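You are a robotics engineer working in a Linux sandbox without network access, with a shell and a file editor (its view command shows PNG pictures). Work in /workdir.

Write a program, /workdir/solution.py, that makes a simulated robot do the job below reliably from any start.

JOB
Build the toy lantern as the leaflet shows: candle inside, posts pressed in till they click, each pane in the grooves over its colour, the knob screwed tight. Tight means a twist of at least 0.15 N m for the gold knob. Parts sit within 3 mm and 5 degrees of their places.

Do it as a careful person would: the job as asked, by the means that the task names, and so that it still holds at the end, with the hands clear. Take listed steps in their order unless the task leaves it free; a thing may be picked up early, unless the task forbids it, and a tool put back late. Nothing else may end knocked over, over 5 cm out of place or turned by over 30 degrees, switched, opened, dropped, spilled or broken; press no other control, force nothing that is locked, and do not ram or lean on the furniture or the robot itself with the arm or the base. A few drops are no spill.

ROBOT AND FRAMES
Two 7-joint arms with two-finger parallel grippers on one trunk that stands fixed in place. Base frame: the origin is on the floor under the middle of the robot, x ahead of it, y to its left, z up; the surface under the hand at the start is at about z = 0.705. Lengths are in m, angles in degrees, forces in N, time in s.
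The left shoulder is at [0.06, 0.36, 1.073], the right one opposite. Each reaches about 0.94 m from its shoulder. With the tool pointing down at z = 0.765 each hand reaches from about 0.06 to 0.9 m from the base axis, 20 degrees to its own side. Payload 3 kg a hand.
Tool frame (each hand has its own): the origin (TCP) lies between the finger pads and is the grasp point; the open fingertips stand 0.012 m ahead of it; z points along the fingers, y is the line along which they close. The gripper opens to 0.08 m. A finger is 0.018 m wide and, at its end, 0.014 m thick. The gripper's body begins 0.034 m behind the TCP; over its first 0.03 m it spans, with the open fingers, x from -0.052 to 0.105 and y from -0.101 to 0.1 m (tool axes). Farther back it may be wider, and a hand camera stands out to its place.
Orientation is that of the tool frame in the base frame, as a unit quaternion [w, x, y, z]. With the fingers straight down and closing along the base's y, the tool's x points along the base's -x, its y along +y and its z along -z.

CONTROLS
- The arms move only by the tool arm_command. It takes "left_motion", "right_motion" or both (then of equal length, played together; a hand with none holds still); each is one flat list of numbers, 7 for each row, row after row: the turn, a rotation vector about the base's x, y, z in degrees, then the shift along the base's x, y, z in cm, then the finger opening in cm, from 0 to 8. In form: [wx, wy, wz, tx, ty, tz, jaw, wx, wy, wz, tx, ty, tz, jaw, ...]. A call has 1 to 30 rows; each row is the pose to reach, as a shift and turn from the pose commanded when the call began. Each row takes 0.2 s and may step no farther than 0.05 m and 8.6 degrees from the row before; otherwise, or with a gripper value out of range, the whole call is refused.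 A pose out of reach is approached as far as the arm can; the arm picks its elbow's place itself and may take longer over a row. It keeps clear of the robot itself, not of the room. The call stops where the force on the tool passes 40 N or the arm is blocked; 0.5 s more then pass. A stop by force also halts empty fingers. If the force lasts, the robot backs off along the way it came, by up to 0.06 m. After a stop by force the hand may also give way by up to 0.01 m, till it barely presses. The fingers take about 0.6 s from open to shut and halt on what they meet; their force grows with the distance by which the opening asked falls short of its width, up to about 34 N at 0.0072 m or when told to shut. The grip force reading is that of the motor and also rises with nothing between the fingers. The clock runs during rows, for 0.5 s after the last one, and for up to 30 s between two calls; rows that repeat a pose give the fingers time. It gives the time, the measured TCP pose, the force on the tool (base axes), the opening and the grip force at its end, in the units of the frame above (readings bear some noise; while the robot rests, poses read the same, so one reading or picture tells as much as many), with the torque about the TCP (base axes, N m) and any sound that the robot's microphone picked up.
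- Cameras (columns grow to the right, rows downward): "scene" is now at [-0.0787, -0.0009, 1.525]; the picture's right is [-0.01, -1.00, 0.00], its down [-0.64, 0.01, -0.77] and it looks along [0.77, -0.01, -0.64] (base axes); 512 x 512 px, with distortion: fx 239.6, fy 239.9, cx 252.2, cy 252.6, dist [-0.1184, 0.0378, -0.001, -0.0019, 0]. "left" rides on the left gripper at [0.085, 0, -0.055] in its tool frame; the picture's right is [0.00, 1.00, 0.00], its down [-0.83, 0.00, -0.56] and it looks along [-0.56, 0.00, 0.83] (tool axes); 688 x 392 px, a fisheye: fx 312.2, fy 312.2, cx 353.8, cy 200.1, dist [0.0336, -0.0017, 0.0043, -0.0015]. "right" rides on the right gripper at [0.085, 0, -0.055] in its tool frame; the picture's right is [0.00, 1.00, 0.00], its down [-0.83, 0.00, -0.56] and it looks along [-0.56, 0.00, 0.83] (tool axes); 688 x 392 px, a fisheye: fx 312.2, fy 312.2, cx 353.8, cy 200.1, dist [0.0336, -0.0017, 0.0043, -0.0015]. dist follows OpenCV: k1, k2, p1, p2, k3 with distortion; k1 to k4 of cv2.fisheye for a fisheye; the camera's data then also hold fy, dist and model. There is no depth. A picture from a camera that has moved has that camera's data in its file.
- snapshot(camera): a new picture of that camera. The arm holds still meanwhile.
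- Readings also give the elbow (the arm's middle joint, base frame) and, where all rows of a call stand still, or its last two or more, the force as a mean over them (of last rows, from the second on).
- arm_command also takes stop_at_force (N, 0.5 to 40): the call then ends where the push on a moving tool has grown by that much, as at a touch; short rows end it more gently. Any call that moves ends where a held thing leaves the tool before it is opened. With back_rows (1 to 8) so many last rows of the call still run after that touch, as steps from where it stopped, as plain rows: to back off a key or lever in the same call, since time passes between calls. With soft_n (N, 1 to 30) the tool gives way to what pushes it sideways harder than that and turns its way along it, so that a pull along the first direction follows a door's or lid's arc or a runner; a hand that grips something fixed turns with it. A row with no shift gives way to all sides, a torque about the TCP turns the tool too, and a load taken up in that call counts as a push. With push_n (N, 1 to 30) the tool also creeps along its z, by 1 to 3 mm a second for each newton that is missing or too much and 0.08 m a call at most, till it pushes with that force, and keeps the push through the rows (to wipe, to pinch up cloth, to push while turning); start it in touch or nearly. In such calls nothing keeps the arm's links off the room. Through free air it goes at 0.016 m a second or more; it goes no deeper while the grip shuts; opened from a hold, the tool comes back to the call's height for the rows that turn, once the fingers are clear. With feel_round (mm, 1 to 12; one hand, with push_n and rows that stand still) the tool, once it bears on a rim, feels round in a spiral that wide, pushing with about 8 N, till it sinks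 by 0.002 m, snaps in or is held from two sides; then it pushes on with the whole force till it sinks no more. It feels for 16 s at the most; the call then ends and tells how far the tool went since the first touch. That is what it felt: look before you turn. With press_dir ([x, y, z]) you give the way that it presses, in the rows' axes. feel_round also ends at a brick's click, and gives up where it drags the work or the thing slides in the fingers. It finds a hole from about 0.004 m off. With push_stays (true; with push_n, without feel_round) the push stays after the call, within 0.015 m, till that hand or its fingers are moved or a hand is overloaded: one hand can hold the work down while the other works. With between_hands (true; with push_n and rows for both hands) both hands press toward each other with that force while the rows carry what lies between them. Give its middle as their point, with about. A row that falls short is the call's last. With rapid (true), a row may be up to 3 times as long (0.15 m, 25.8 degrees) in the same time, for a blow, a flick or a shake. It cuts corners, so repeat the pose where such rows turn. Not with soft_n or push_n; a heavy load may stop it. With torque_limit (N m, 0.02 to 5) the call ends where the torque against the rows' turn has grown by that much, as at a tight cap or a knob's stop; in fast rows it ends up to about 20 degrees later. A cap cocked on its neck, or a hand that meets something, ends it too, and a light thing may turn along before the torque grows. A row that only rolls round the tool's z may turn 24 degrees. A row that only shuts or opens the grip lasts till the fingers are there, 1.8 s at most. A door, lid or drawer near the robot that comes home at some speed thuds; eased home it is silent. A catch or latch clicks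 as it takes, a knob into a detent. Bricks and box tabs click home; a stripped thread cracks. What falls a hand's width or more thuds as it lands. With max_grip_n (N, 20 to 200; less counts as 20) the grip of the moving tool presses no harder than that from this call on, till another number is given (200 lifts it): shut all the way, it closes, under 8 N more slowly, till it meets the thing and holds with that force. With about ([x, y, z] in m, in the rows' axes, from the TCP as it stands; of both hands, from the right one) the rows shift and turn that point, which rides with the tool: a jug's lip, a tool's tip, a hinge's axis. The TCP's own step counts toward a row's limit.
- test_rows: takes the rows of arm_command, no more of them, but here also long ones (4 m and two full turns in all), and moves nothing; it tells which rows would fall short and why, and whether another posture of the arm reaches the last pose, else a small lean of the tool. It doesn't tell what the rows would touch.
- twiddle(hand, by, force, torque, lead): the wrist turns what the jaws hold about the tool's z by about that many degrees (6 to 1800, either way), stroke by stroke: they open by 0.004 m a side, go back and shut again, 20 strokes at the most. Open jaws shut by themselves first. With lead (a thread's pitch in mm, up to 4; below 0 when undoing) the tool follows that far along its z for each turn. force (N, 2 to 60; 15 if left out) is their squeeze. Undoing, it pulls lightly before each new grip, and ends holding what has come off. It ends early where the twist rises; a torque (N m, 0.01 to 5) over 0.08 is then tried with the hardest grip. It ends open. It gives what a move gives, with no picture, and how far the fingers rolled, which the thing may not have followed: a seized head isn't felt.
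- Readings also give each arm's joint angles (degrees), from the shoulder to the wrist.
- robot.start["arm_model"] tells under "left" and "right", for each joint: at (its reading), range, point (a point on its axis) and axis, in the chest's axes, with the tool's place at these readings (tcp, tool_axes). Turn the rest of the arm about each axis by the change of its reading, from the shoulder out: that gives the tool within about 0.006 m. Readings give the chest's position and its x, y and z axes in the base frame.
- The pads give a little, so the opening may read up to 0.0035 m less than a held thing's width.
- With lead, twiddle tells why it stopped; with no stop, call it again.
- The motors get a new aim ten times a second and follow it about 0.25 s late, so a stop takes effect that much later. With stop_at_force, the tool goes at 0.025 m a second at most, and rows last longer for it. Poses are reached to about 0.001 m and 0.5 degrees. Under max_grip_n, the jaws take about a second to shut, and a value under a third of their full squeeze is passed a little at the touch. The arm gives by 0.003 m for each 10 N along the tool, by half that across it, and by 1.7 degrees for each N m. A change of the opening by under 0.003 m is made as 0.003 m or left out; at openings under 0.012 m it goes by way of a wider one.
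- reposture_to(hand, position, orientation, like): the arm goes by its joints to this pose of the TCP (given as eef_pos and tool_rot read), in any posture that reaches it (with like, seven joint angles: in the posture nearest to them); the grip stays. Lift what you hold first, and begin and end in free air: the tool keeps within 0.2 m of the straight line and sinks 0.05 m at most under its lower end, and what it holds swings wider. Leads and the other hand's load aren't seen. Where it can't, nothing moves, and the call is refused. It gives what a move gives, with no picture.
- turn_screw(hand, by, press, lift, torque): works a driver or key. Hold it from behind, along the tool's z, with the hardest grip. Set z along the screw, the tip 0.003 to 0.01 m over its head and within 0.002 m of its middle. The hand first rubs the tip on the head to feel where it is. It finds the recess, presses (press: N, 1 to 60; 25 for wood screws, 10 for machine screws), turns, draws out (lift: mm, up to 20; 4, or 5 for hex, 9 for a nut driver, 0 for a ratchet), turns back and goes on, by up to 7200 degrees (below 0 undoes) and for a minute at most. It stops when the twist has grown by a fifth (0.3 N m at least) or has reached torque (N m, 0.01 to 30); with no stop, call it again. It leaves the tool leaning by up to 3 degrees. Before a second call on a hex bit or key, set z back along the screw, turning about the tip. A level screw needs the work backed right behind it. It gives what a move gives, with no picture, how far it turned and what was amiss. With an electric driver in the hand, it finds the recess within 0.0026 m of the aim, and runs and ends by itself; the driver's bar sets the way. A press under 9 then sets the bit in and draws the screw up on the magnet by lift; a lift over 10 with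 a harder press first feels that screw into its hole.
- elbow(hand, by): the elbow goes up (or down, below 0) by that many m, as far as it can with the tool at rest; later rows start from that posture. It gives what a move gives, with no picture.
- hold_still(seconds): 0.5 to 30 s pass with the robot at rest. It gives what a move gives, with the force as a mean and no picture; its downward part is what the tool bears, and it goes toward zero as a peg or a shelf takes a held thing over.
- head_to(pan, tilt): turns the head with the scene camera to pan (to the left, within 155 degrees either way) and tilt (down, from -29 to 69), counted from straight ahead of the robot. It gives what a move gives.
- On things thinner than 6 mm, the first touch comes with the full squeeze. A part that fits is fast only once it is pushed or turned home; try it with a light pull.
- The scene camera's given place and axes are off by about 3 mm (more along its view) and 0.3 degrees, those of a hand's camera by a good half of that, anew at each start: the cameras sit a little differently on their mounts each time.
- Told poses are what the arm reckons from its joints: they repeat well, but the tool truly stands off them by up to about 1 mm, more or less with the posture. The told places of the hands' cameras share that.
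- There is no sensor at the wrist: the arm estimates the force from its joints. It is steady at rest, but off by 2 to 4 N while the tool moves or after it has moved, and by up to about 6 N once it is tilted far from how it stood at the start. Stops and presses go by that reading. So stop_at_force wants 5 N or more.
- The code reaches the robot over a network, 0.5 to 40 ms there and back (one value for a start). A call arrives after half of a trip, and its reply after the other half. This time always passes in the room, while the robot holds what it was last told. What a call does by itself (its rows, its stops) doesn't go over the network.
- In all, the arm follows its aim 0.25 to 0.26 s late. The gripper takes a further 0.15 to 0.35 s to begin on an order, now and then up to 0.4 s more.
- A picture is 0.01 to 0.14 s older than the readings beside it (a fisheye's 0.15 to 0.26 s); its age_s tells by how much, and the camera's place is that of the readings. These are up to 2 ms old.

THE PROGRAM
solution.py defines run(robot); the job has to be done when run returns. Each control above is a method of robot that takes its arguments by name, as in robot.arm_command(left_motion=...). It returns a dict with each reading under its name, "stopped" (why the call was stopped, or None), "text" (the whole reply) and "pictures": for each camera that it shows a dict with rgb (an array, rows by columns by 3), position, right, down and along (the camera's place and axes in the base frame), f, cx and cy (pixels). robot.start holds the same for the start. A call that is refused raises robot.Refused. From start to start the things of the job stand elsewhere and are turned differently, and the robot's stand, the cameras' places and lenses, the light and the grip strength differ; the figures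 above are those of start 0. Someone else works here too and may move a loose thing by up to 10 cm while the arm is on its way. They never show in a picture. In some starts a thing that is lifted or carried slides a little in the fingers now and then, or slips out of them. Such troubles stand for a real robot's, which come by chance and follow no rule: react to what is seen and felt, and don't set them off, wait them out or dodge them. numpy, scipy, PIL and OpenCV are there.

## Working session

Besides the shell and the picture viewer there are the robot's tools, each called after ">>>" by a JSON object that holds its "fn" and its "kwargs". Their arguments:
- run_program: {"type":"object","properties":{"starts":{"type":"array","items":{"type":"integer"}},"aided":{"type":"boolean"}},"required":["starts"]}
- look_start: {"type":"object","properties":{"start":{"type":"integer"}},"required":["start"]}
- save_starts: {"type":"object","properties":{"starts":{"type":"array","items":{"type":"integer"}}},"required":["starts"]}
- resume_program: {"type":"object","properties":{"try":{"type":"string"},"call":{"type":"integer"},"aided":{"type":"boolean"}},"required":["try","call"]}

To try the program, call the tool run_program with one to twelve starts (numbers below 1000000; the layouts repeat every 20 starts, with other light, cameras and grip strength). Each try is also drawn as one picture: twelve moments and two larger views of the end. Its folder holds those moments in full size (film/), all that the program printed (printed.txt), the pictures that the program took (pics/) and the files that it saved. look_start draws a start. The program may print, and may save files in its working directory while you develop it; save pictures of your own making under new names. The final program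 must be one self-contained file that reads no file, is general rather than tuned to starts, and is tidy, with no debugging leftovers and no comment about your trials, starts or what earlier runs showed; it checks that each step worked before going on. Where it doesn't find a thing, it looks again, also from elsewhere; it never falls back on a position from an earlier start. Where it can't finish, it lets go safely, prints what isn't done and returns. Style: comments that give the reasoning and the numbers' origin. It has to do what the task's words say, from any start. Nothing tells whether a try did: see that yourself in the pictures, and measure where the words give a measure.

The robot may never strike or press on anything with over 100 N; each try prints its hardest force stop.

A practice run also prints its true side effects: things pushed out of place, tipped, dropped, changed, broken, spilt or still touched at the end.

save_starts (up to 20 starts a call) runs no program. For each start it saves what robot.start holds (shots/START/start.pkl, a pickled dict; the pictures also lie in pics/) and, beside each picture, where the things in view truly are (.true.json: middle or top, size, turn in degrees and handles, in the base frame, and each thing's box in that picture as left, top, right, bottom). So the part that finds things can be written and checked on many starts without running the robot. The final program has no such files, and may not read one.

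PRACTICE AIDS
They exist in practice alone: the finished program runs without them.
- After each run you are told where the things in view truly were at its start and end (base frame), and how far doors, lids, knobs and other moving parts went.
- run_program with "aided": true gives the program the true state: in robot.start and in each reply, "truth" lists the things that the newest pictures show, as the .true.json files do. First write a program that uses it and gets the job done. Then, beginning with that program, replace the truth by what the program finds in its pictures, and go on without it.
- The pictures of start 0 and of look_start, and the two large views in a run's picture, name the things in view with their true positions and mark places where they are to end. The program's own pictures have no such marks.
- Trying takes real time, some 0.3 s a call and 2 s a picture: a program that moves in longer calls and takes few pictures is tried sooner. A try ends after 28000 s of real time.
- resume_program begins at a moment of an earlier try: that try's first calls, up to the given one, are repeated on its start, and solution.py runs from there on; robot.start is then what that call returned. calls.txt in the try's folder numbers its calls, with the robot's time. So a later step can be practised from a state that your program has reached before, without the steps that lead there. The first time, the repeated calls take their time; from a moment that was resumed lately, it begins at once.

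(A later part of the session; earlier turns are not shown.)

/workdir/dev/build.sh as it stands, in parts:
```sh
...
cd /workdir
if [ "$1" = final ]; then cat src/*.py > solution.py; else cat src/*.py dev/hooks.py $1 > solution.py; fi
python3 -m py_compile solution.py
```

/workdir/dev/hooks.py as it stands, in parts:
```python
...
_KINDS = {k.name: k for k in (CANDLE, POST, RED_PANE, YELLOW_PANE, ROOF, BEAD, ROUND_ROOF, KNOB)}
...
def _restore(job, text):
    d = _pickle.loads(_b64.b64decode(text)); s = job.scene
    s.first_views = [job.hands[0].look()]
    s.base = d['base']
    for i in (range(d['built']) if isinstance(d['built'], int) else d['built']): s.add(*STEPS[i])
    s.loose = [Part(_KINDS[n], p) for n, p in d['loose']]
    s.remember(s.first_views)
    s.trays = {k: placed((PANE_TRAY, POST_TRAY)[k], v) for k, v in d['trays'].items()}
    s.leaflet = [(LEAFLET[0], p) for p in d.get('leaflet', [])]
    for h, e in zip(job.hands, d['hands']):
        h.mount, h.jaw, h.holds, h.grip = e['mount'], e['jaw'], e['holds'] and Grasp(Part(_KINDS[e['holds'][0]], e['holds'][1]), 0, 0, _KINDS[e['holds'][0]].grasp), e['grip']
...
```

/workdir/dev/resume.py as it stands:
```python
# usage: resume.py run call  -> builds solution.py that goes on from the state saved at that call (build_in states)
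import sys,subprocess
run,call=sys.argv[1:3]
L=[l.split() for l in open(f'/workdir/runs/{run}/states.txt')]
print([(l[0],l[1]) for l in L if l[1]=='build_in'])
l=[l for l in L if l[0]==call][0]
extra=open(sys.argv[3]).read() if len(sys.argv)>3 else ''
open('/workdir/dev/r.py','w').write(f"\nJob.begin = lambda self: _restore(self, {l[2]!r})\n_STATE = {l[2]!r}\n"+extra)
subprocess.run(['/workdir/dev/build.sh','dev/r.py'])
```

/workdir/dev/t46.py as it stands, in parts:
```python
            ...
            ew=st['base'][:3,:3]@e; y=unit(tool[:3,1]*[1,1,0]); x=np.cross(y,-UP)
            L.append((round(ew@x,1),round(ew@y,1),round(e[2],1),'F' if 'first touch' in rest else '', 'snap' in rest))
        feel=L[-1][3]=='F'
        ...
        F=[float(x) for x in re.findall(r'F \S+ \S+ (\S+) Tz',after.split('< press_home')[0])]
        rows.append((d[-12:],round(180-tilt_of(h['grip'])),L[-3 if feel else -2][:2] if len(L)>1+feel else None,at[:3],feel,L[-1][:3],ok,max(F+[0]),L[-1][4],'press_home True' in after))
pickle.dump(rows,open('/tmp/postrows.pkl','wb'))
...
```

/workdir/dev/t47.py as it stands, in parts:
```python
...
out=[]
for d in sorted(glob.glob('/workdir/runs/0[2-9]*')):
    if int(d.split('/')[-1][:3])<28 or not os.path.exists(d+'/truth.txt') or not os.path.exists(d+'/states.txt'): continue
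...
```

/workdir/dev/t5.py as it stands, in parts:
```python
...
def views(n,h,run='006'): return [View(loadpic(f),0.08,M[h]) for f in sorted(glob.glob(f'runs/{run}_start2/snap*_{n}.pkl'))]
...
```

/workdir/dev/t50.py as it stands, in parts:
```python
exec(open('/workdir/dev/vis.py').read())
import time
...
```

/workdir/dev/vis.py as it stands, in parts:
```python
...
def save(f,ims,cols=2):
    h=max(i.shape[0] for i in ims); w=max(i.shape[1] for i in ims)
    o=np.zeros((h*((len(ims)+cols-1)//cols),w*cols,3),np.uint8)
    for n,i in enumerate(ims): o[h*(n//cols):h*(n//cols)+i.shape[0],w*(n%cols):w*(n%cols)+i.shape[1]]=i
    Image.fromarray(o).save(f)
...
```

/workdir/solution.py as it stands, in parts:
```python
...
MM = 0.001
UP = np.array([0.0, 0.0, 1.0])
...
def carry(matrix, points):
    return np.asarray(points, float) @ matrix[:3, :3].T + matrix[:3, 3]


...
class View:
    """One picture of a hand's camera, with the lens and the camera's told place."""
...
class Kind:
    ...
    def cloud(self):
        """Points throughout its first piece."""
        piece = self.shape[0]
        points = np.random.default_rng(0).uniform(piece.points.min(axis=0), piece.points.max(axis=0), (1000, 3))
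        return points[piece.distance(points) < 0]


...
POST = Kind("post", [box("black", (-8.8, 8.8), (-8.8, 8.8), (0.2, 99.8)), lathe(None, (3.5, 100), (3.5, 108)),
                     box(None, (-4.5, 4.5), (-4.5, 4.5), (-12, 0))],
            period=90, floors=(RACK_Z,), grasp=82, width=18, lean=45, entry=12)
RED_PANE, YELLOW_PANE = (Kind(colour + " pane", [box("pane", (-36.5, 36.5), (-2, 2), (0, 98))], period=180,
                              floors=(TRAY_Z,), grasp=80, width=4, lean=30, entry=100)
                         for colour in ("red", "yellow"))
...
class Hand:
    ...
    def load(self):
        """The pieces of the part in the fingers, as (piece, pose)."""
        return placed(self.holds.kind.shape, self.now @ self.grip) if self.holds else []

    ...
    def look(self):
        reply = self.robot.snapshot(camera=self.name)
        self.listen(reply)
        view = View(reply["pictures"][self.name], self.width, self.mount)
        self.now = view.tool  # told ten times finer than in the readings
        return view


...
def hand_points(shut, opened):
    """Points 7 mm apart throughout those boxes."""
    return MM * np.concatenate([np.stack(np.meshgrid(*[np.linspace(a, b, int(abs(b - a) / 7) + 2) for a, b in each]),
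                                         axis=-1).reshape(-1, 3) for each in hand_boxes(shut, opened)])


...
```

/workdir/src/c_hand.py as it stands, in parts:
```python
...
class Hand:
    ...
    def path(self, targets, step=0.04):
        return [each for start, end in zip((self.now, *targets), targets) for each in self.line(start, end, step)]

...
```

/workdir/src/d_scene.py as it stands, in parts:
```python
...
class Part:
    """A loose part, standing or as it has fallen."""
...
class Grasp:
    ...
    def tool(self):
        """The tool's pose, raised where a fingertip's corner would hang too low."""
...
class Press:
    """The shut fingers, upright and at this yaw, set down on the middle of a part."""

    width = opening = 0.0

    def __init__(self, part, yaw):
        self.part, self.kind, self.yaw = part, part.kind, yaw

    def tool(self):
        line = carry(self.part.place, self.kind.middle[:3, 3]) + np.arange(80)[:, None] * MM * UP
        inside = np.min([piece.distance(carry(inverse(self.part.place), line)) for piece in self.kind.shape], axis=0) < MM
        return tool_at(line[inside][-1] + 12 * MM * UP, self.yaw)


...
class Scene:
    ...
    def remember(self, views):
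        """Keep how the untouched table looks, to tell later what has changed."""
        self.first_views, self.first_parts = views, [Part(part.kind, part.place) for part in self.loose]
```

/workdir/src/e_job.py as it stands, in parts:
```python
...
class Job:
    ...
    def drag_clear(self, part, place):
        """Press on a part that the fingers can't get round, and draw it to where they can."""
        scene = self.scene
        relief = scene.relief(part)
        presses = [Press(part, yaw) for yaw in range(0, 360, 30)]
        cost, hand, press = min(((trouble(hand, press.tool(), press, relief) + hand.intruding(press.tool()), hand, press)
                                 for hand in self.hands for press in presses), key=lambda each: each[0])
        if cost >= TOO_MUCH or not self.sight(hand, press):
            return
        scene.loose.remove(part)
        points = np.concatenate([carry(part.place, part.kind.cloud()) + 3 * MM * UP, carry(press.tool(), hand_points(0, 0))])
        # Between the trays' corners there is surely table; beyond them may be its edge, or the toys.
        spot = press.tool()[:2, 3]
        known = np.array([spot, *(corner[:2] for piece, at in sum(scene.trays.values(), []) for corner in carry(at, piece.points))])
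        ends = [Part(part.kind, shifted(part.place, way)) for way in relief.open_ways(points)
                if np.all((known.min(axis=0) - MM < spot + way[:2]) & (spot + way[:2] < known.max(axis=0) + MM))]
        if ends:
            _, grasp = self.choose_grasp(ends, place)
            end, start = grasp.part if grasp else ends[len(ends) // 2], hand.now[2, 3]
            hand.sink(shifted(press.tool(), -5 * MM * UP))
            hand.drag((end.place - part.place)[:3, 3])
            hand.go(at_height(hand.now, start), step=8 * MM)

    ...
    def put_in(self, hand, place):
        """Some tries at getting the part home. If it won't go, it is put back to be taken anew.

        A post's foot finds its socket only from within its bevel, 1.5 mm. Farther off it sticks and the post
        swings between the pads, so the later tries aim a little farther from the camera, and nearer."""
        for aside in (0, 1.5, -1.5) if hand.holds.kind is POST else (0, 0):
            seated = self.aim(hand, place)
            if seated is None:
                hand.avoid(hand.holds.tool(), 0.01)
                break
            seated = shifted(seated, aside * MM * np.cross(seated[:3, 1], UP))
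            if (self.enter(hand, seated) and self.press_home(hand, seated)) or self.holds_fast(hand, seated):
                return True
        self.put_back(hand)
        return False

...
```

```bash
cd /workdir && grep -l "passed its limit" runs/*/log.txt; for f in $(grep -l "passed its limit" runs/0{29,3,4}*/log.txt); do echo $f; grep -B7 -A1 "passed its limit" $f | sed 's/ E 1.*//; s/the force on the tool passed.*stop)/STOP40/' | cut -c1-170; done; grep -c drag_clear runs/*/log.txt | grep -v ":0"; grep -i -h "hardest" runs/046_start537/printed.txt runs/039_start517/printed.txt; tail -3 runs/046_start537/printed.txt
```

```text
runs/007_start2/log.txt
runs/024_start102/log.txt
runs/028_start302/log.txt
runs/028_start309/log.txt
runs/031_start246/log.txt
runs/031_start249/log.txt
runs/036_start437/log.txt
runs/039_start517/log.txt
runs/046_start537/log.txt
runs/031_start246/log.txt
    c106 t210 l [653.2 300.7 860.8 -0.1 -0.1 -92.4] F 0.2 1.3 0.7 Tz 0.01 w 36.0   
   refine post [35, 36] [653.5 300.7 726.0 0.0 0.0 87.8] d [-0.2 0.1 -0.0 0.0 0.0 0.0] 0.99
   fit sight [36] [653.3 300.5 725.9 0.0 0.0 87.7] d [-0.2 0.1 -0.0 0.0 0.0 -0.1] 1.00
< sight True 
> grip left post
    c108 t211 l [653.9 301.9 855.6 -0.1 -0.1 -91.9] F 1.6 1.8 0.6 Tz -0.05 w 36.0   
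    c109 t214 l [653.3 300.2 807.8 -0.1 -0.1 -92.4] F 0.9 1.9 -0.5 Tz -0.03 w 36.0   
    c110 t214 l [653.4 300.3 807.8 -0.1 -0.1 -92.4] F -0.1 2.5 -0.9 Tz -0.04 w 18.0 row 1 (left hand): STOP40  
< grip True 
runs/031_start249/log.txt
    c69 t160 r [372.5 70.4 879.1 0.1 0.3 29.9] F -1.4 1.1 1.0 Tz 0.04 w 0.0   
    c70 t163 r [372.9 71.3 816.4 0.0 0.4 30.2] F 0.1 0.3 0.8 Tz 0.09 w 0.0   
    c71 t166 r [373.0 70.3 767.8 0.1 -0.2 30.2] F -0.3 0.9 -0.2 Tz 0.18 w 0.0   
   refine candle [28, 29] [370.6 85.7 723.1 1.5 0.3 9.4] d [-0.2 0.1 -0.5 -0.2 0.3 -0.0] 0.96
   fit sight [29] [370.5 85.7 723.2 1.6 0.3 9.5] d [-0.1 0.1 -0.0 0.1 0.1 0.0] 0.95
< sight True 
    c73 t169 r [373.4 71.3 752.9 0.1 -0.2 30.2] F -0.6 -0.4 0.7 Tz -0.05 w 0.0 row 10 (right hand): TOUCH  
    c74 t170 r [376.3 76.0 752.8 0.3 -0.2 30.3] F -2.4 -0.2 1.3 Tz -0.03 w 10.0 row 3 (right hand): STOP40  
    c75 t171 r [377.3 75.5 768.0 0.2 -0.2 30.3] F -1.4 -0.9 -1.0 Tz -0.14 w 0.0   
--
    c239 t602 l [457.1 417.1 1023.4 2.3 16.6 3.3] F 1.7 0.3 -0.4 Tz -0.07 w 0.0   
    c240 t602 r [378.0 -10.9 887.1 9.4 -9.4 73.1] F -0.7 0.8 -0.1 Tz -0.01 w 0.0  ['right hand out of reach, approached as far as the arm can: row 1 (row 1: joint 6, 7 at
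    c241 t603 r [377.3 -10.9 885.5 9.2 -9.6 72.0] F 0.7 0.8 1.6 Tz 0.07 w 0.0  ['right hand out of reach, approached as far as the arm can: row 1 (row 1: joint 6, 7 at it
> drag_clear candle
> sight left candle
    c242 t604 r [379.1 -22.9 887.4 9.1 -9.9 70.6] F -0.6 0.2 0.7 Tz 0.12 w 0.0  ['right hand out of reach, approached as far as the arm can: row 1 (row 1: joint 6, 7 at i
    c243 t605 r [381.3 -33.7 889.1 8.7 -9.7 68.8] F -1.7 -0.7 0.8 Tz 0.09 w 0.0  ['right hand out of reach, approached as far as the arm can: row 1 (row 1: joint 6, 7 at 
    c244 t608 l [390.8 96.6 895.4 -2.1 2.2 -2.8] F 1.5 -0.3 -1.4 Tz -0.21 w 0.0 row 11 (right hand): STOP40 (hand on the other arm) ['left hand out of reach, approached a
    c245 t609 l [390.2 82.3 889.0 -1.9 1.8 -2.6] F 2.1 2.4 -2.4 Tz -0.12 w 0.0 row 3 (right hand): STOP40 (hand on the other arm)  
> clear_away
runs/036_start437/log.txt
    c394 t600 l [430.5 114.0 812.5 0.1 -0.1 -29.7] F -0.1 2.2 -0.7 Tz -0.09 w 0.0   
    c395 t603 l [429.9 114.6 753.1 -0.5 -0.1 -30.3] F -0.7 0.1 3.0 Tz -0.03 w 0.0   
   refine bead [81, 82] [430.3 114.5 709.9 0.0 0.0 0.0] d [0.1 0.3 -0.1 0.0 0.0 0.0] 0.92
   fit sight [82] [430.3 114.5 709.8 0.0 0.0 0.0] d [0.1 -0.0 -0.1 0.0 0.0 0.0] 0.91
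< sight True 
    c397 t613 l [430.7 114.3 738.7 0.1 0.4 -30.1] F 0.4 -0.9 -0.3 Tz -0.07 w 0.0 row 11 (left hand): TOUCH  
    c398 t614 l [430.9 114.2 738.6 0.2 0.2 -30.1] F 0.6 0.6 6.9 Tz -0.07 w 0.0   
    c399 t616 l [434.2 127.9 738.8 -0.1 0.3 -30.1] F -0.7 0.5 0.0 Tz -0.08 w 5.9 row 6 (left hand): STOP40  
    c400 t617 l [434.7 127.4 752.8 -0.1 0.3 -30.3] F -1.2 0.5 -0.9 Tz -0.1 w 0.0   
runs/039_start517/log.txt
< sight True 
    c430 t615 l [431.1 308.9 745.8 0.0 0.0 -30.2] F 0.7 -2.0 -0.1 Tz 0.1 w 0.0 row 10 (left hand): TOUCH  
    c431 t616 l [431.2 308.9 745.6 0.1 -0.1 -30.2] F 1.6 -2.1 9.0 Tz 0.12 w 0.0   
    c432 t617 l [439.9 311.0 745.5 -0.1 0.1 -30.3] F -3.9 -3.2 8.9 Tz 0.05 w 0.0   
    c433 t618 l [450.8 314.0 745.5 -0.1 0.1 -30.3] F -3.2 -3.0 7.8 Tz 0.07 w 0.0   
    c434 t620 l [461.9 317.1 745.4 -0.1 0.0 -30.3] F -2.6 -2.7 8.0 Tz 0.03 w 0.0   
    c435 t621 l [471.7 319.9 745.6 -0.1 0.1 -30.3] F -3.4 -3.0 6.0 Tz 0.1 w 0.0   
    c436 t623 l [481.1 322.8 745.5 -0.1 0.1 -30.3] F 0.2 -2.9 -0.6 Tz 0.0 w 9.9 row 4 (left hand): STOP40  
    c437 t624 l [481.5 322.5 759.7 -0.1 0.1 -30.3] F 2.1 -1.8 -0.6 Tz -0.01 w 0.0   
runs/046_start537/log.txt
   refine knob [99, 100] [431.3 309.5 710.1 0.0 0.0 0.0] d [-0.6 0.7 5.1 0.0 0.0 0.0] 0.80
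   fit sight [100] [431.5 309.4 710.2 0.0 0.0 0.0] d [0.1 -0.1 0.1 0.0 0.0 0.0] 0.77
< sight True 
    c501 t755 l [431.8 309.3 745.5 -0.1 0.3 -30.0] F 2.0 -0.7 0.4 Tz 0.21 w 0.0 row 8 (left hand): TOUCH   G 23.0
    c502 t756 l [431.8 309.3 745.4 0.0 0.0 -30.0] F 3.0 0.7 6.6 Tz 0.23 w 0.0    G 22.9
    c503 t757 l [440.5 311.3 745.5 -0.1 0.3 -30.1] F -4.1 -1.1 8.7 Tz 0.1 w 0.0    G 23.6
    c504 t758 l [451.1 314.0 745.6 -0.0 0.4 -30.1] F -4.8 1.4 7.7 Tz 0.05 w 0.0    G 23.7
    c505 t760 l [458.8 316.8 745.5 -0.1 0.3 -30.0] F -0.2 1.7 2.5 Tz -0.09 w 9.8 row 4 (left hand): STOP40   G 0.6
    c506 t761 l [457.9 316.7 755.2 -0.1 0.3 -30.0] F 0.4 0.2 1.2 Tz -0.22 w 0.0    G 0.1
runs/030_start337/log.txt:1
runs/031_start243/log.txt:6
runs/031_start246/log.txt:5
runs/031_start249/log.txt:11
runs/031_start252/log.txt:8
runs/031_start257/log.txt:12
runs/035_start417/log.txt:1
runs/035_start419/log.txt:1
runs/036_start434/log.txt:1
runs/036_start437/log.txt:2
runs/037_start437/log.txt:2
runs/039_start514/log.txt:1
runs/039_start517/log.txt:2
runs/044_start524/log.txt:1
runs/046_start534/log.txt:1
runs/046_start535/log.txt:2
runs/046_start537/log.txt:2
There is no room to grip the knob: it is drawn clear.
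Looking for the knob again.
The lantern is built and its knob is tight.
```

```bash
cd /workdir && cat > dev/t52.py <<'EOF'
# entries per kind: direct / feel / failed, from logs
exec(open('/workdir/dev/vis.py').read())
import re,collections
C=collections.defaultdict(collections.Counter); bad=[]
for d in sorted(glob.glob('/workdir/runs/0[2-9]*')):
    if int(d.split('/')[-1][:3])<int((sys.argv+['28'])[1]) or not os.path.exists(d+'/log.txt'): continue
    log=open(d+'/log.txt').read()
    for blk in re.split(r'(?=> build_in )',log)[1:]:
        kind=blk.split('\n')[0][11:].strip().replace('red ','').replace('yellow ','')
        for i,(body,ok,after) in enumerate(re.findall(r'> enter \w+ \n(.*?)< enter (\w+)(.*?)(?=> let_go|> aim|> put_back|\Z)',blk,re.S)):
            r=('feel' if 'first touch' in body else 'direct')+(' ok' if ok=='True' and 'press_home True' in after else ' FAIL')
            C[kind][r]+=1
            if 'FAIL' in r and kind!='post': bad.append((d[-12:],kind,i,r))
for k,c in C.items(): print(k,dict(c))
print(bad)
EOF
python3 dev/t52.py 28; cat /tmp/r1a.txt; tail -n +6 /tmp/r1b.txt
```

```text
candle {'direct ok': 62, 'feel ok': 14}
post {'direct ok': 161, 'feel ok': 149, 'feel FAIL': 15, 'direct FAIL': 1}
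pane {'direct ok': 282, 'feel FAIL': 5, 'feel ok': 5, 'direct FAIL': 2}
square roof {'direct ok': 59, 'feel ok': 11}
bead {'direct ok': 64, 'feel ok': 7}
round roof {'direct ok': 68, 'feel ok': 3}
knob {'feel ok': 32, 'feel FAIL': 4, 'direct ok': 39}
[('028_start302', 'knob', 0, 'feel FAIL'), ('028_start306', 'pane', 0, 'feel FAIL'), ('029_start338', 'knob', 0, 'feel FAIL'), ('035_start404', 'knob', 0, 'feel FAIL'), ('036_start437', 'pane', 0, 'feel FAIL'), ('036_start437', 'pane', 1, 'feel FAIL'), ('036_start447', 'pane', 0, 'direct FAIL'), ('036_start447', 'pane', 1, 'direct FAIL'), ('039_start518', 'knob', 0, 'feel FAIL'), ('046_start537', 'pane', 0, 'feel FAIL'), ('046_start537', 'pane', 1, 'feel FAIL')]
```

```bash
cd /workdir && ps aux | grep t51 | grep -v grep | cut -c1-60,200-260; python3 - <<'EOF'
import re,glob,numpy as np
for d in sorted(glob.glob('/workdir/runs/04[46]*')):
    out=[]
    for s in 'lr':
        J=np.array([[int(x) for x in m.split()] for m in re.findall(r' t\d+ '+s+r' \[.* E (\d+ )J ([-\d ]+)',open(d+'/log.txt').read()) for m in [m[0]+m[1]]])
        out.append(f"{s}: E {J[:,0].min()} J1 {J[:,1].min()}..{J[:,1].max()} J3 {J[:,3].min()}..{J[:,3].max()}")
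    print(d[-12:],*out, open(d+'/log.txt').read().count('REPOSTURE'))
EOF
grep " l \[4[56].* 4[12].* 10[12]" runs/046_start535/log.txt | sed 's/ F .* E/ E/' | cut -c1-150 | tail -22
```

```text
agent    14725 94.6  9.6 781884 394348 ?       Rl   16:29  1
agent    14901 82.6  9.7 785800 398292 ?       Rl   16:42   
044_start520 l: E 120 J1 -26..32 J3 -5..51 r: E 116 J1 -8..34 J3 -6..29 0
044_start521 l: E 110 J1 -28..55 J3 -21..34 r: E 114 J1 -38..27 J3 -8..59 0
044_start522 l: E 120 J1 -18..42 J3 -7..59 r: E 126 J1 -52..23 J3 -1..57 0
044_start523 l: E 110 J1 -163..23 J3 -4..145 r: E 125 J1 -18..39 J3 -8..40 0
044_start524 l: E 114 J1 -139..35 J3 -12..122 r: E 116 J1 -135..31 J3 -4..122 0
044_start525 l: E 116 J1 -118..40 J3 -9..157 r: E 127 J1 -47..17 J3 1..54 0
044_start526 l: E 121 J1 -33..34 J3 -5..55 r: E 121 J1 -20..31 J3 -3..36 0
044_start527 l: E 120 J1 -108..41 J3 -15..148 r: E 127 J1 -96..20 J3 1..131 0
044_start528 l: E 118 J1 -28..39 J3 -12..59 r: E 123 J1 -138..25 J3 0..147 0
044_start529 l: E 123 J1 -134..27 J3 -5..143 r: E 128 J1 -16..34 J3 -2..41 0
046_start530 l: E 120 J1 -35..32 J3 -5..62 r: E 117 J1 -21..30 J3 1..40 0
046_start531 l: E 117 J1 -15..43 J3 -7..56 r: E 125 J1 -28..26 J3 -4..41 0
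046_start532 l: E 112 J1 -35..37 J3 -8..54 r: E 118 J1 -65..27 J3 0..60 0
046_start533 l: E 115 J1 -43..29 J3 -6..47 r: E 123 J1 -8..28 J3 -3..16 0
046_start534 l: E 122 J1 -14..46 J3 -8..48 r: E 120 J1 -36..27 J3 -1..45 0
046_start535 l: E 114 J1 -141..39 J3 -8..126 r: E 117 J1 -134..31 J3 -1..120 0
046_start536 l: E 126 J1 -139..24 J3 -3..147 r: E 128 J1 -22..36 J3 -7..40 0
046_start537 l: E 117 J1 -125..38 J3 -11..145 r: E 126 J1 -17..47 J3 -18..27 0
046_start538 l: E 118 J1 -19..44 J3 -12..58 r: E 117 J1 -36..23 J3 -4..38 0
046_start539 l: E 115 J1 -13..54 J3 -44..15 r: E 113 J1 -24..40 J3 -10..43 0
    c2 t3 l [460.6 420.2 1020.0 -0.1 14.9 0.2] E 140 J 1 -12 -8 138 -4 69 -5
    c25 t23 l [460.7 419.8 1019.9 -0.0 15.2 0.2] E 140 J -5 -12 -3 138 -3 69 -6
    c48 t78 l [460.7 419.0 1020.4 0.0 15.2 -0.1] E 140 J -10 -12 2 138 -2 70 -7
    c178 t241 l [461.1 418.9 1020.3 0.0 15.2 -0.2] E 140 J -17 -12 9 138 0 70 -8
    c273 t368 l [460.8 419.6 1020.0 0.3 15.1 0.0] E 140 J -21 -13 13 138 0 69 -9
    c309 t426 l [460.3 420.3 1020.5 0.0 15.1 0.0] E 140 J -27 -13 19 138 2 69 -10
    c350 t521 l [459.7 419.4 1020.9 0.0 14.8 0.0] E 140 J -32 -14 23 138 3 69 -11
    c400 t577 l [460.0 419.7 1020.1 0.1 15.1 0.0] E 140 J -39 -14 30 138 5 70 -13
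    c429 t657 l [460.4 418.8 1020.8 0.0 14.9 -0.4] E 140 J -46 -16 37 138 7 70 -15
    c457 t710 l [460.3 419.7 1019.6 0.0 14.9 0.0] E 139 J -53 -17 44 138 9 70 -17
    c480 t730 l [460.4 420.1 1020.2 0.2 15.3 0.0] E 138 J -65 -21 54 137 14 71 -21
    c509 t811 l [460.4 419.1 1020.2 -0.0 15.2 0.1] E 137 J -76 -29 64 137 22 74 -28
    c537 t865 l [460.0 420.4 1020.5 -0.0 15.1 0.1] E 132 J -87 -44 71 136 35 81 -39
    c560 t885 l [460.4 419.7 1020.1 0.2 14.9 0.1] E 128 J -91 -53 72 135 41 86 -45
    c589 t966 l [459.8 419.4 1020.1 0.0 15.1 0.0] E 125 J -94 -60 73 134 46 91 -49
    c617 t1017 l [459.9 421.1 1019.7 -0.1 15.2 -0.0] E 121 J -97 -69 72 133 51 97 -54
    c640 t1038 l [460.0 420.1 1019.7 0.1 14.9 0.0] E 118 J -99 -76 71 133 54 102 -57
    c669 t1116 l [460.6 419.7 1020.7 -0.1 15.2 -0.1] E 119 J -99 -74 72 132 53 101 -56
    c697 t1167 l [460.4 419.5 1019.9 0.2 15.2 0.1] E 115 J -102 -81 70 132 57 106 -59
```

```bash
cd /workdir && python3 - <<'EOF'
s=open('src/d_scene.py').read()
s=s.replace('''    """The shut fingers, upright and at this yaw, set down on the middle of a part."""

    width = opening = 0.0
''','''    """The fingers, upright and at this yaw, set down on the middle of a part."""

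    width = opening = 3 * MM  # all but shut: the pads don't bear on each other, and no part fits between
''')
open('src/d_scene.py','w').write(s)
s=open('src/e_job.py').read()
s=s.replace('''        points = np.concatenate([carry(part.place, part.kind.cloud()) + 3 * MM * UP, carry(press.tool(), hand_points(0, 0))])
''','''        points = np.concatenate([carry(part.place, part.kind.cloud()) + 3 * MM * UP,
                                 carry(press.tool(), hand_points(press.width, press.opening))])
''')
s=s.replace('''        swings between the pads, so the later tries aim a little farther from the camera, and nearer."""
        for aside in (0, 1.5, -1.5) if hand.holds.kind is POST else (0, 0):
''','''        swings between the pads, so the later tries aim a little farther from the camera, and nearer.
        A pane has one try: it is seen edge on, so that a swing can't be measured and mended."""
        for aside in {POST: (0, 1.5, -1.5), RED_PANE: (0,), YELLOW_PANE: (0,)}.get(hand.holds.kind, (0, 0)):
''')
open('src/e_job.py','w').write(s)
s=open('dev/resume.py').read()
s=s.replace('''open('/workdir/dev/r.py','w').write(f"\\nJob''','''import glob,json,pickle,base64,io,os,numpy as np
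from PIL import Image
d=f'/workdir/runs/{run}'; views=[json.loads(x) for x in open(d+'/views.txt')]; M={v[1]:v[3] for v in views}
fs=[f for f in sorted(glob.glob(d+'/pics/*.png'),key=lambda f:int(os.path.basename(f).split('_')[0])) if not os.path.basename(f).startswith('000')]
P=[]
for v,f in list(zip(views,fs))[:8]:
    b=io.BytesIO(); Image.open(f).convert('RGB').save(b,'JPEG',quality=95,subsampling=0); P.append((json.load(open(f[:-4]+'.json')),b.getvalue(),v[2],M[v[1]]))
first=[x for x in L if x[1]=='build_in'][0][2]
extra=f"_FIRST = {base64.b64encode(pickle.dumps(P)).decode()!r}\\n_FIRST_STATE = {first!r}\\n"+extra
open('/workdir/dev/r.py','w').write(f"\\nJob''')
open('dev/resume.py','w').write(s)
s=open('dev/hooks.py').read()
s=s.replace('''    s.first_views = [job.hands[0].look()]
''','''    job.hands[0].look()
    s.first_views = [View(dict(p, rgb=cv2.imdecode(np.frombuffer(b, np.uint8), 1)[..., ::-1]), w, np.array(m)) for p, b, w, m in _pickle.loads(_b64.b64decode(_FIRST))]
''')
s=s.replace('''    s.remember(s.first_views)
''','''    s.first_parts = [Part(_KINDS[n], p) for n, p in _pickle.loads(_b64.b64decode(_FIRST_STATE))['loose']]
''')
open('dev/hooks.py','w').write(s)
EOF
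python3 dev/resume.py 046_start535 377; ls -la solution.py
```

```text
[('46', 'build_in'), ('73', 'build_in'), ('100', 'build_in'), ('127', 'build_in'), ('151', 'build_in'), ('176', 'build_in'), ('206', 'build_in'), ('235', 'build_in'), ('377', 'build_in')]
-rw-r--r-- 1 agent agent 985311 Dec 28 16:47 solution.py
```

>>> {"fn": "resume_program", "kwargs": {"try": "046_start535", "call": 377, "aided": true}}

```text
start 535: the program ran to its end; ended at 1207 s after 331 calls; force stops 0; side effects: none; picture: runs/050_start535/film.png
truly, at the start (base frame, m): lantern base middle [0.505, -0.109, 0.72], turned -35.0 degrees; toy candle middle [0.349, -0.131, 0.729], turned -10.0 degrees; red picture pane middle [0.582, -0.31, 0.759], turned -90.0 degrees; yellow picture pane middle [0.522, -0.31, 0.759], turned -90.0 degrees; yellow picture pane middle [0.402, -0.31, 0.759], turned -90.0 degrees; red picture pane middle [0.462, -0.31, 0.759], turned -90.0 degrees; square lantern roof middle [0.434, -0.452, 0.758], turned -90.0 degrees; green lantern bead middle [0.373, 0.369, 0.713], turned 128.0 degrees; round lantern roof middle [0.57, -0.445, 0.724], turned -90.0 degrees; lantern post middle [0.542, 0.257, 0.774], turned -86.0 degrees; lantern post middle [0.546, 0.197, 0.774], turned -86.0 degrees; lantern post middle [0.551, 0.137, 0.774], turned -86.0 degrees; lantern post middle [0.555, 0.077, 0.774], turned -86.0 degrees; gold knob middle [0.408, 0.185, 0.721], turned -20.0 degrees; lantern leaflet middle [0.799, 0.088, 0.838], turned -100.0 degrees; tray of lantern posts middle [0.489, 0.163, 0.715], turned -86.0 degrees
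truly, at the end (base frame, m): lantern base middle [0.505, -0.111, 0.72], turned -35.0 degrees; toy candle middle [0.505, -0.112, 0.753], turned -15.0 degrees; red picture pane middle [0.529, -0.077, 0.778], turned 145.0 degrees; yellow picture pane middle [0.54, -0.136, 0.778], turned -125.0 degrees; yellow picture pane middle [0.458, -0.353, 0.725], turned -90.0 degrees; red picture pane middle [0.481, -0.146, 0.778], turned 145.0 degrees; square lantern roof middle [0.434, -0.452, 0.758], turned -90.0 degrees; green lantern bead middle [0.373, 0.369, 0.713], turned 128.0 degrees; round lantern roof middle [0.57, -0.445, 0.724], turned -90.0 degrees; lantern post middle [0.447, -0.122, 0.777], turned -35.0 degrees; lantern post middle [0.515, -0.17, 0.777], turned -35.0 degrees; lantern post middle [0.563, -0.101, 0.777], turned -35.0 degrees; lantern post middle [0.494, -0.053, 0.777], turned -125.0 degrees; gold knob middle [0.408, 0.185, 0.721], turned -19.0 degrees; tray of lantern panes middle [0.49, -0.39, 0.716], turned -90.0 degrees; blue cylinder block middle [0.708, -0.393, 0.724], turned -73.0 degrees
truly, parts that move: shape sorter lid turns from 0 (shut) to 115 (open) degrees: -0 at the start, -0 to -0 on the way, -0 at the end; left birch drawer slides from 0 (shut) to 304 (open) mm: 0 at the start, 0 to 0 on the way, 0 at the end; top grey drawer slides from 0 (shut) to 296 (open) mm: 0 at the start, 0 to 0 on the way, 0 at the end; middle birch drawer slides from 0 (shut) to 304 (open) mm: 0 at the start, 0 to 0 on the way, 0 at the end
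Looking for the yellow pane again.
There is no room to grip the yellow pane: it is drawn clear.
Looking for the yellow pane again.
There is no room to grip the yellow pane: it is drawn clear.
Looking for the yellow pane again.
Looking for the yellow pane again.
There is no room to grip the yellow pane: it is drawn clear.
Looking for the yellow pane again.
There is no room to grip the yellow pane: it is drawn clear.
Looking for the yellow pane again.
Looking for the yellow pane again.
There is no room to grip the yellow pane: it is drawn clear.
Looking for the yellow pane again.
Looking for the yellow pane again.
Looking for the yellow pane again.
There is no room to grip the yellow pane: it is drawn clear.
Looking for the yellow pane again.
Looking for the yellow pane again.
Not finished: no yellow pane could be found and picked up. Not built in: yellow pane, square roof, bead, round roof, knob.
```

```bash
cd /workdir && grep -v -E "^    c|find_lantern|^> survey|^> find_parts" runs/050_start535/log.txt | sed 's/square roof.*//' | cut -c1-200 | head -70; cat /tmp/r1a.txt; tail -n +6 /tmp/r1b.txt
```

```text
> build
> build_in yellow pane 
> fetch yellow pane 
< find_parts True yellow pane[507.9 -353.5 724.3 20.9 1.1 -90.3]FALLEN 
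> drag_clear yellow pane 
< find_parts True yellow pane[409.6 -354.4 724.6 21.6 0.4 89.8]FALLEN 
> drag_clear yellow pane 
< find_parts False red pane[408.3 -414.2 712.0 0.0 -0.0 -0.4]FALLEN 
< find_parts True yellow pane[409.8 -353.6 725.0 21.8 0.3 89.7]FALLEN 
> drag_clear yellow pane 
< find_parts True yellow pane[409.5 -354.7 725.0 21.4 0.8 89.7]FALLEN 
> drag_clear yellow pane 
< find_parts False red pane[408.3 -415.6 712.0 0.0 -0.0 -0.2]FALLEN 
< find_parts True yellow pane[409.9 -353.7 725.2 21.6 0.4 89.8]FALLEN 
> drag_clear yellow pane 
< find_parts False red pane[411.6 -415.5 731.1 6.6 -0.6 0.3]FALLEN 
< find_parts False red pane[407.9 -414.4 712.0 0.0 -0.0 -0.3]FALLEN 
< find_parts True yellow pane[507.2 -353.6 723.5 19.3 6.9 -90.6]FALLEN 
> drag_clear yellow pane 
> sight right yellow pane
   refine yellow pane [82] [507.5 -353.2 724.5 21.4 -0.2 -90.1] d [-0.8 0.8 -0.1 7.1 0.5 -2.1] 0.74
   fit sight [82] [507.5 -353.2 724.5 21.4 -0.2 -90.1] d [0.0 -0.0 -0.0 0.1 -0.0 -0.0] 0.74
   refine yellow pane [82, 83] [507.4 -352.5 724.9 22.5 -0.8 -90.0] d [-0.8 0.1 0.1 0.7 0.1 -1.2] 0.79
   fit sight [83] [507.2 -352.3 724.9 21.7 -0.6 -90.0] d [-0.2 -0.1 0.2 -0.3 0.0 0.8] 0.88
< sight True 
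< find_parts False red pane[455.1 -415.5 730.8 6.9 0.8 -0.7]FALLEN 
< find_parts False red pane[407.2 -413.1 707.0 0.0 -0.0 -0.3]FALLEN 
> clear_away
027_start222 v131-139 built 8 32s MISSED yellow picture pane [0.582, -0.065, 0.831] tilt 95
028_start306 v70-78 built 7 38s MISSED yellow picture pane [0.618, -0.026, 0.778] tilt 0
028_start312 v41-49 built 3 38s MISSED lantern post [0.697, 0.168, 0.772] tilt 35
031_start243 v99-106 built 4 74s MISSED green lantern bead [0.318, 0.538, 0.713] tilt 0 | MISSED gold knob [0.286, 0.226, 0.716] tilt 0
031_start243 v130-137 built 4 67s MISSED green lantern bead [0.318, 0.538, 0.713] tilt 0 | MISSED gold knob [0.286, 0.226, 0.716] tilt 0
031_start243 v137-145 built 4 50s POOR red pane [ 413. -142.  759.] err 18 tilt 0/2
046_start535 v52-59 built 7 30s FALSE red pane [ 540. -141.  759.] tilt 1 | MISSED yellow picture pane [0.458, -0.353, 0.725] tilt 90
046_start535 v62-69 built 7 27s FALSE red pane [ 541. -140.  759.] tilt 0 | MISSED yellow picture pane [0.458, -0.353, 0.725] tilt 90
046_start535 v92-100 built 8 44s MISSED yellow picture pane [0.458, -0.353, 0.725] tilt 90
046_start535 v100-108 built 8 38s MISSED yellow picture pane [0.458, -0.353, 0.725] tilt 90
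fallen found, false, missed [1 2 8]
```

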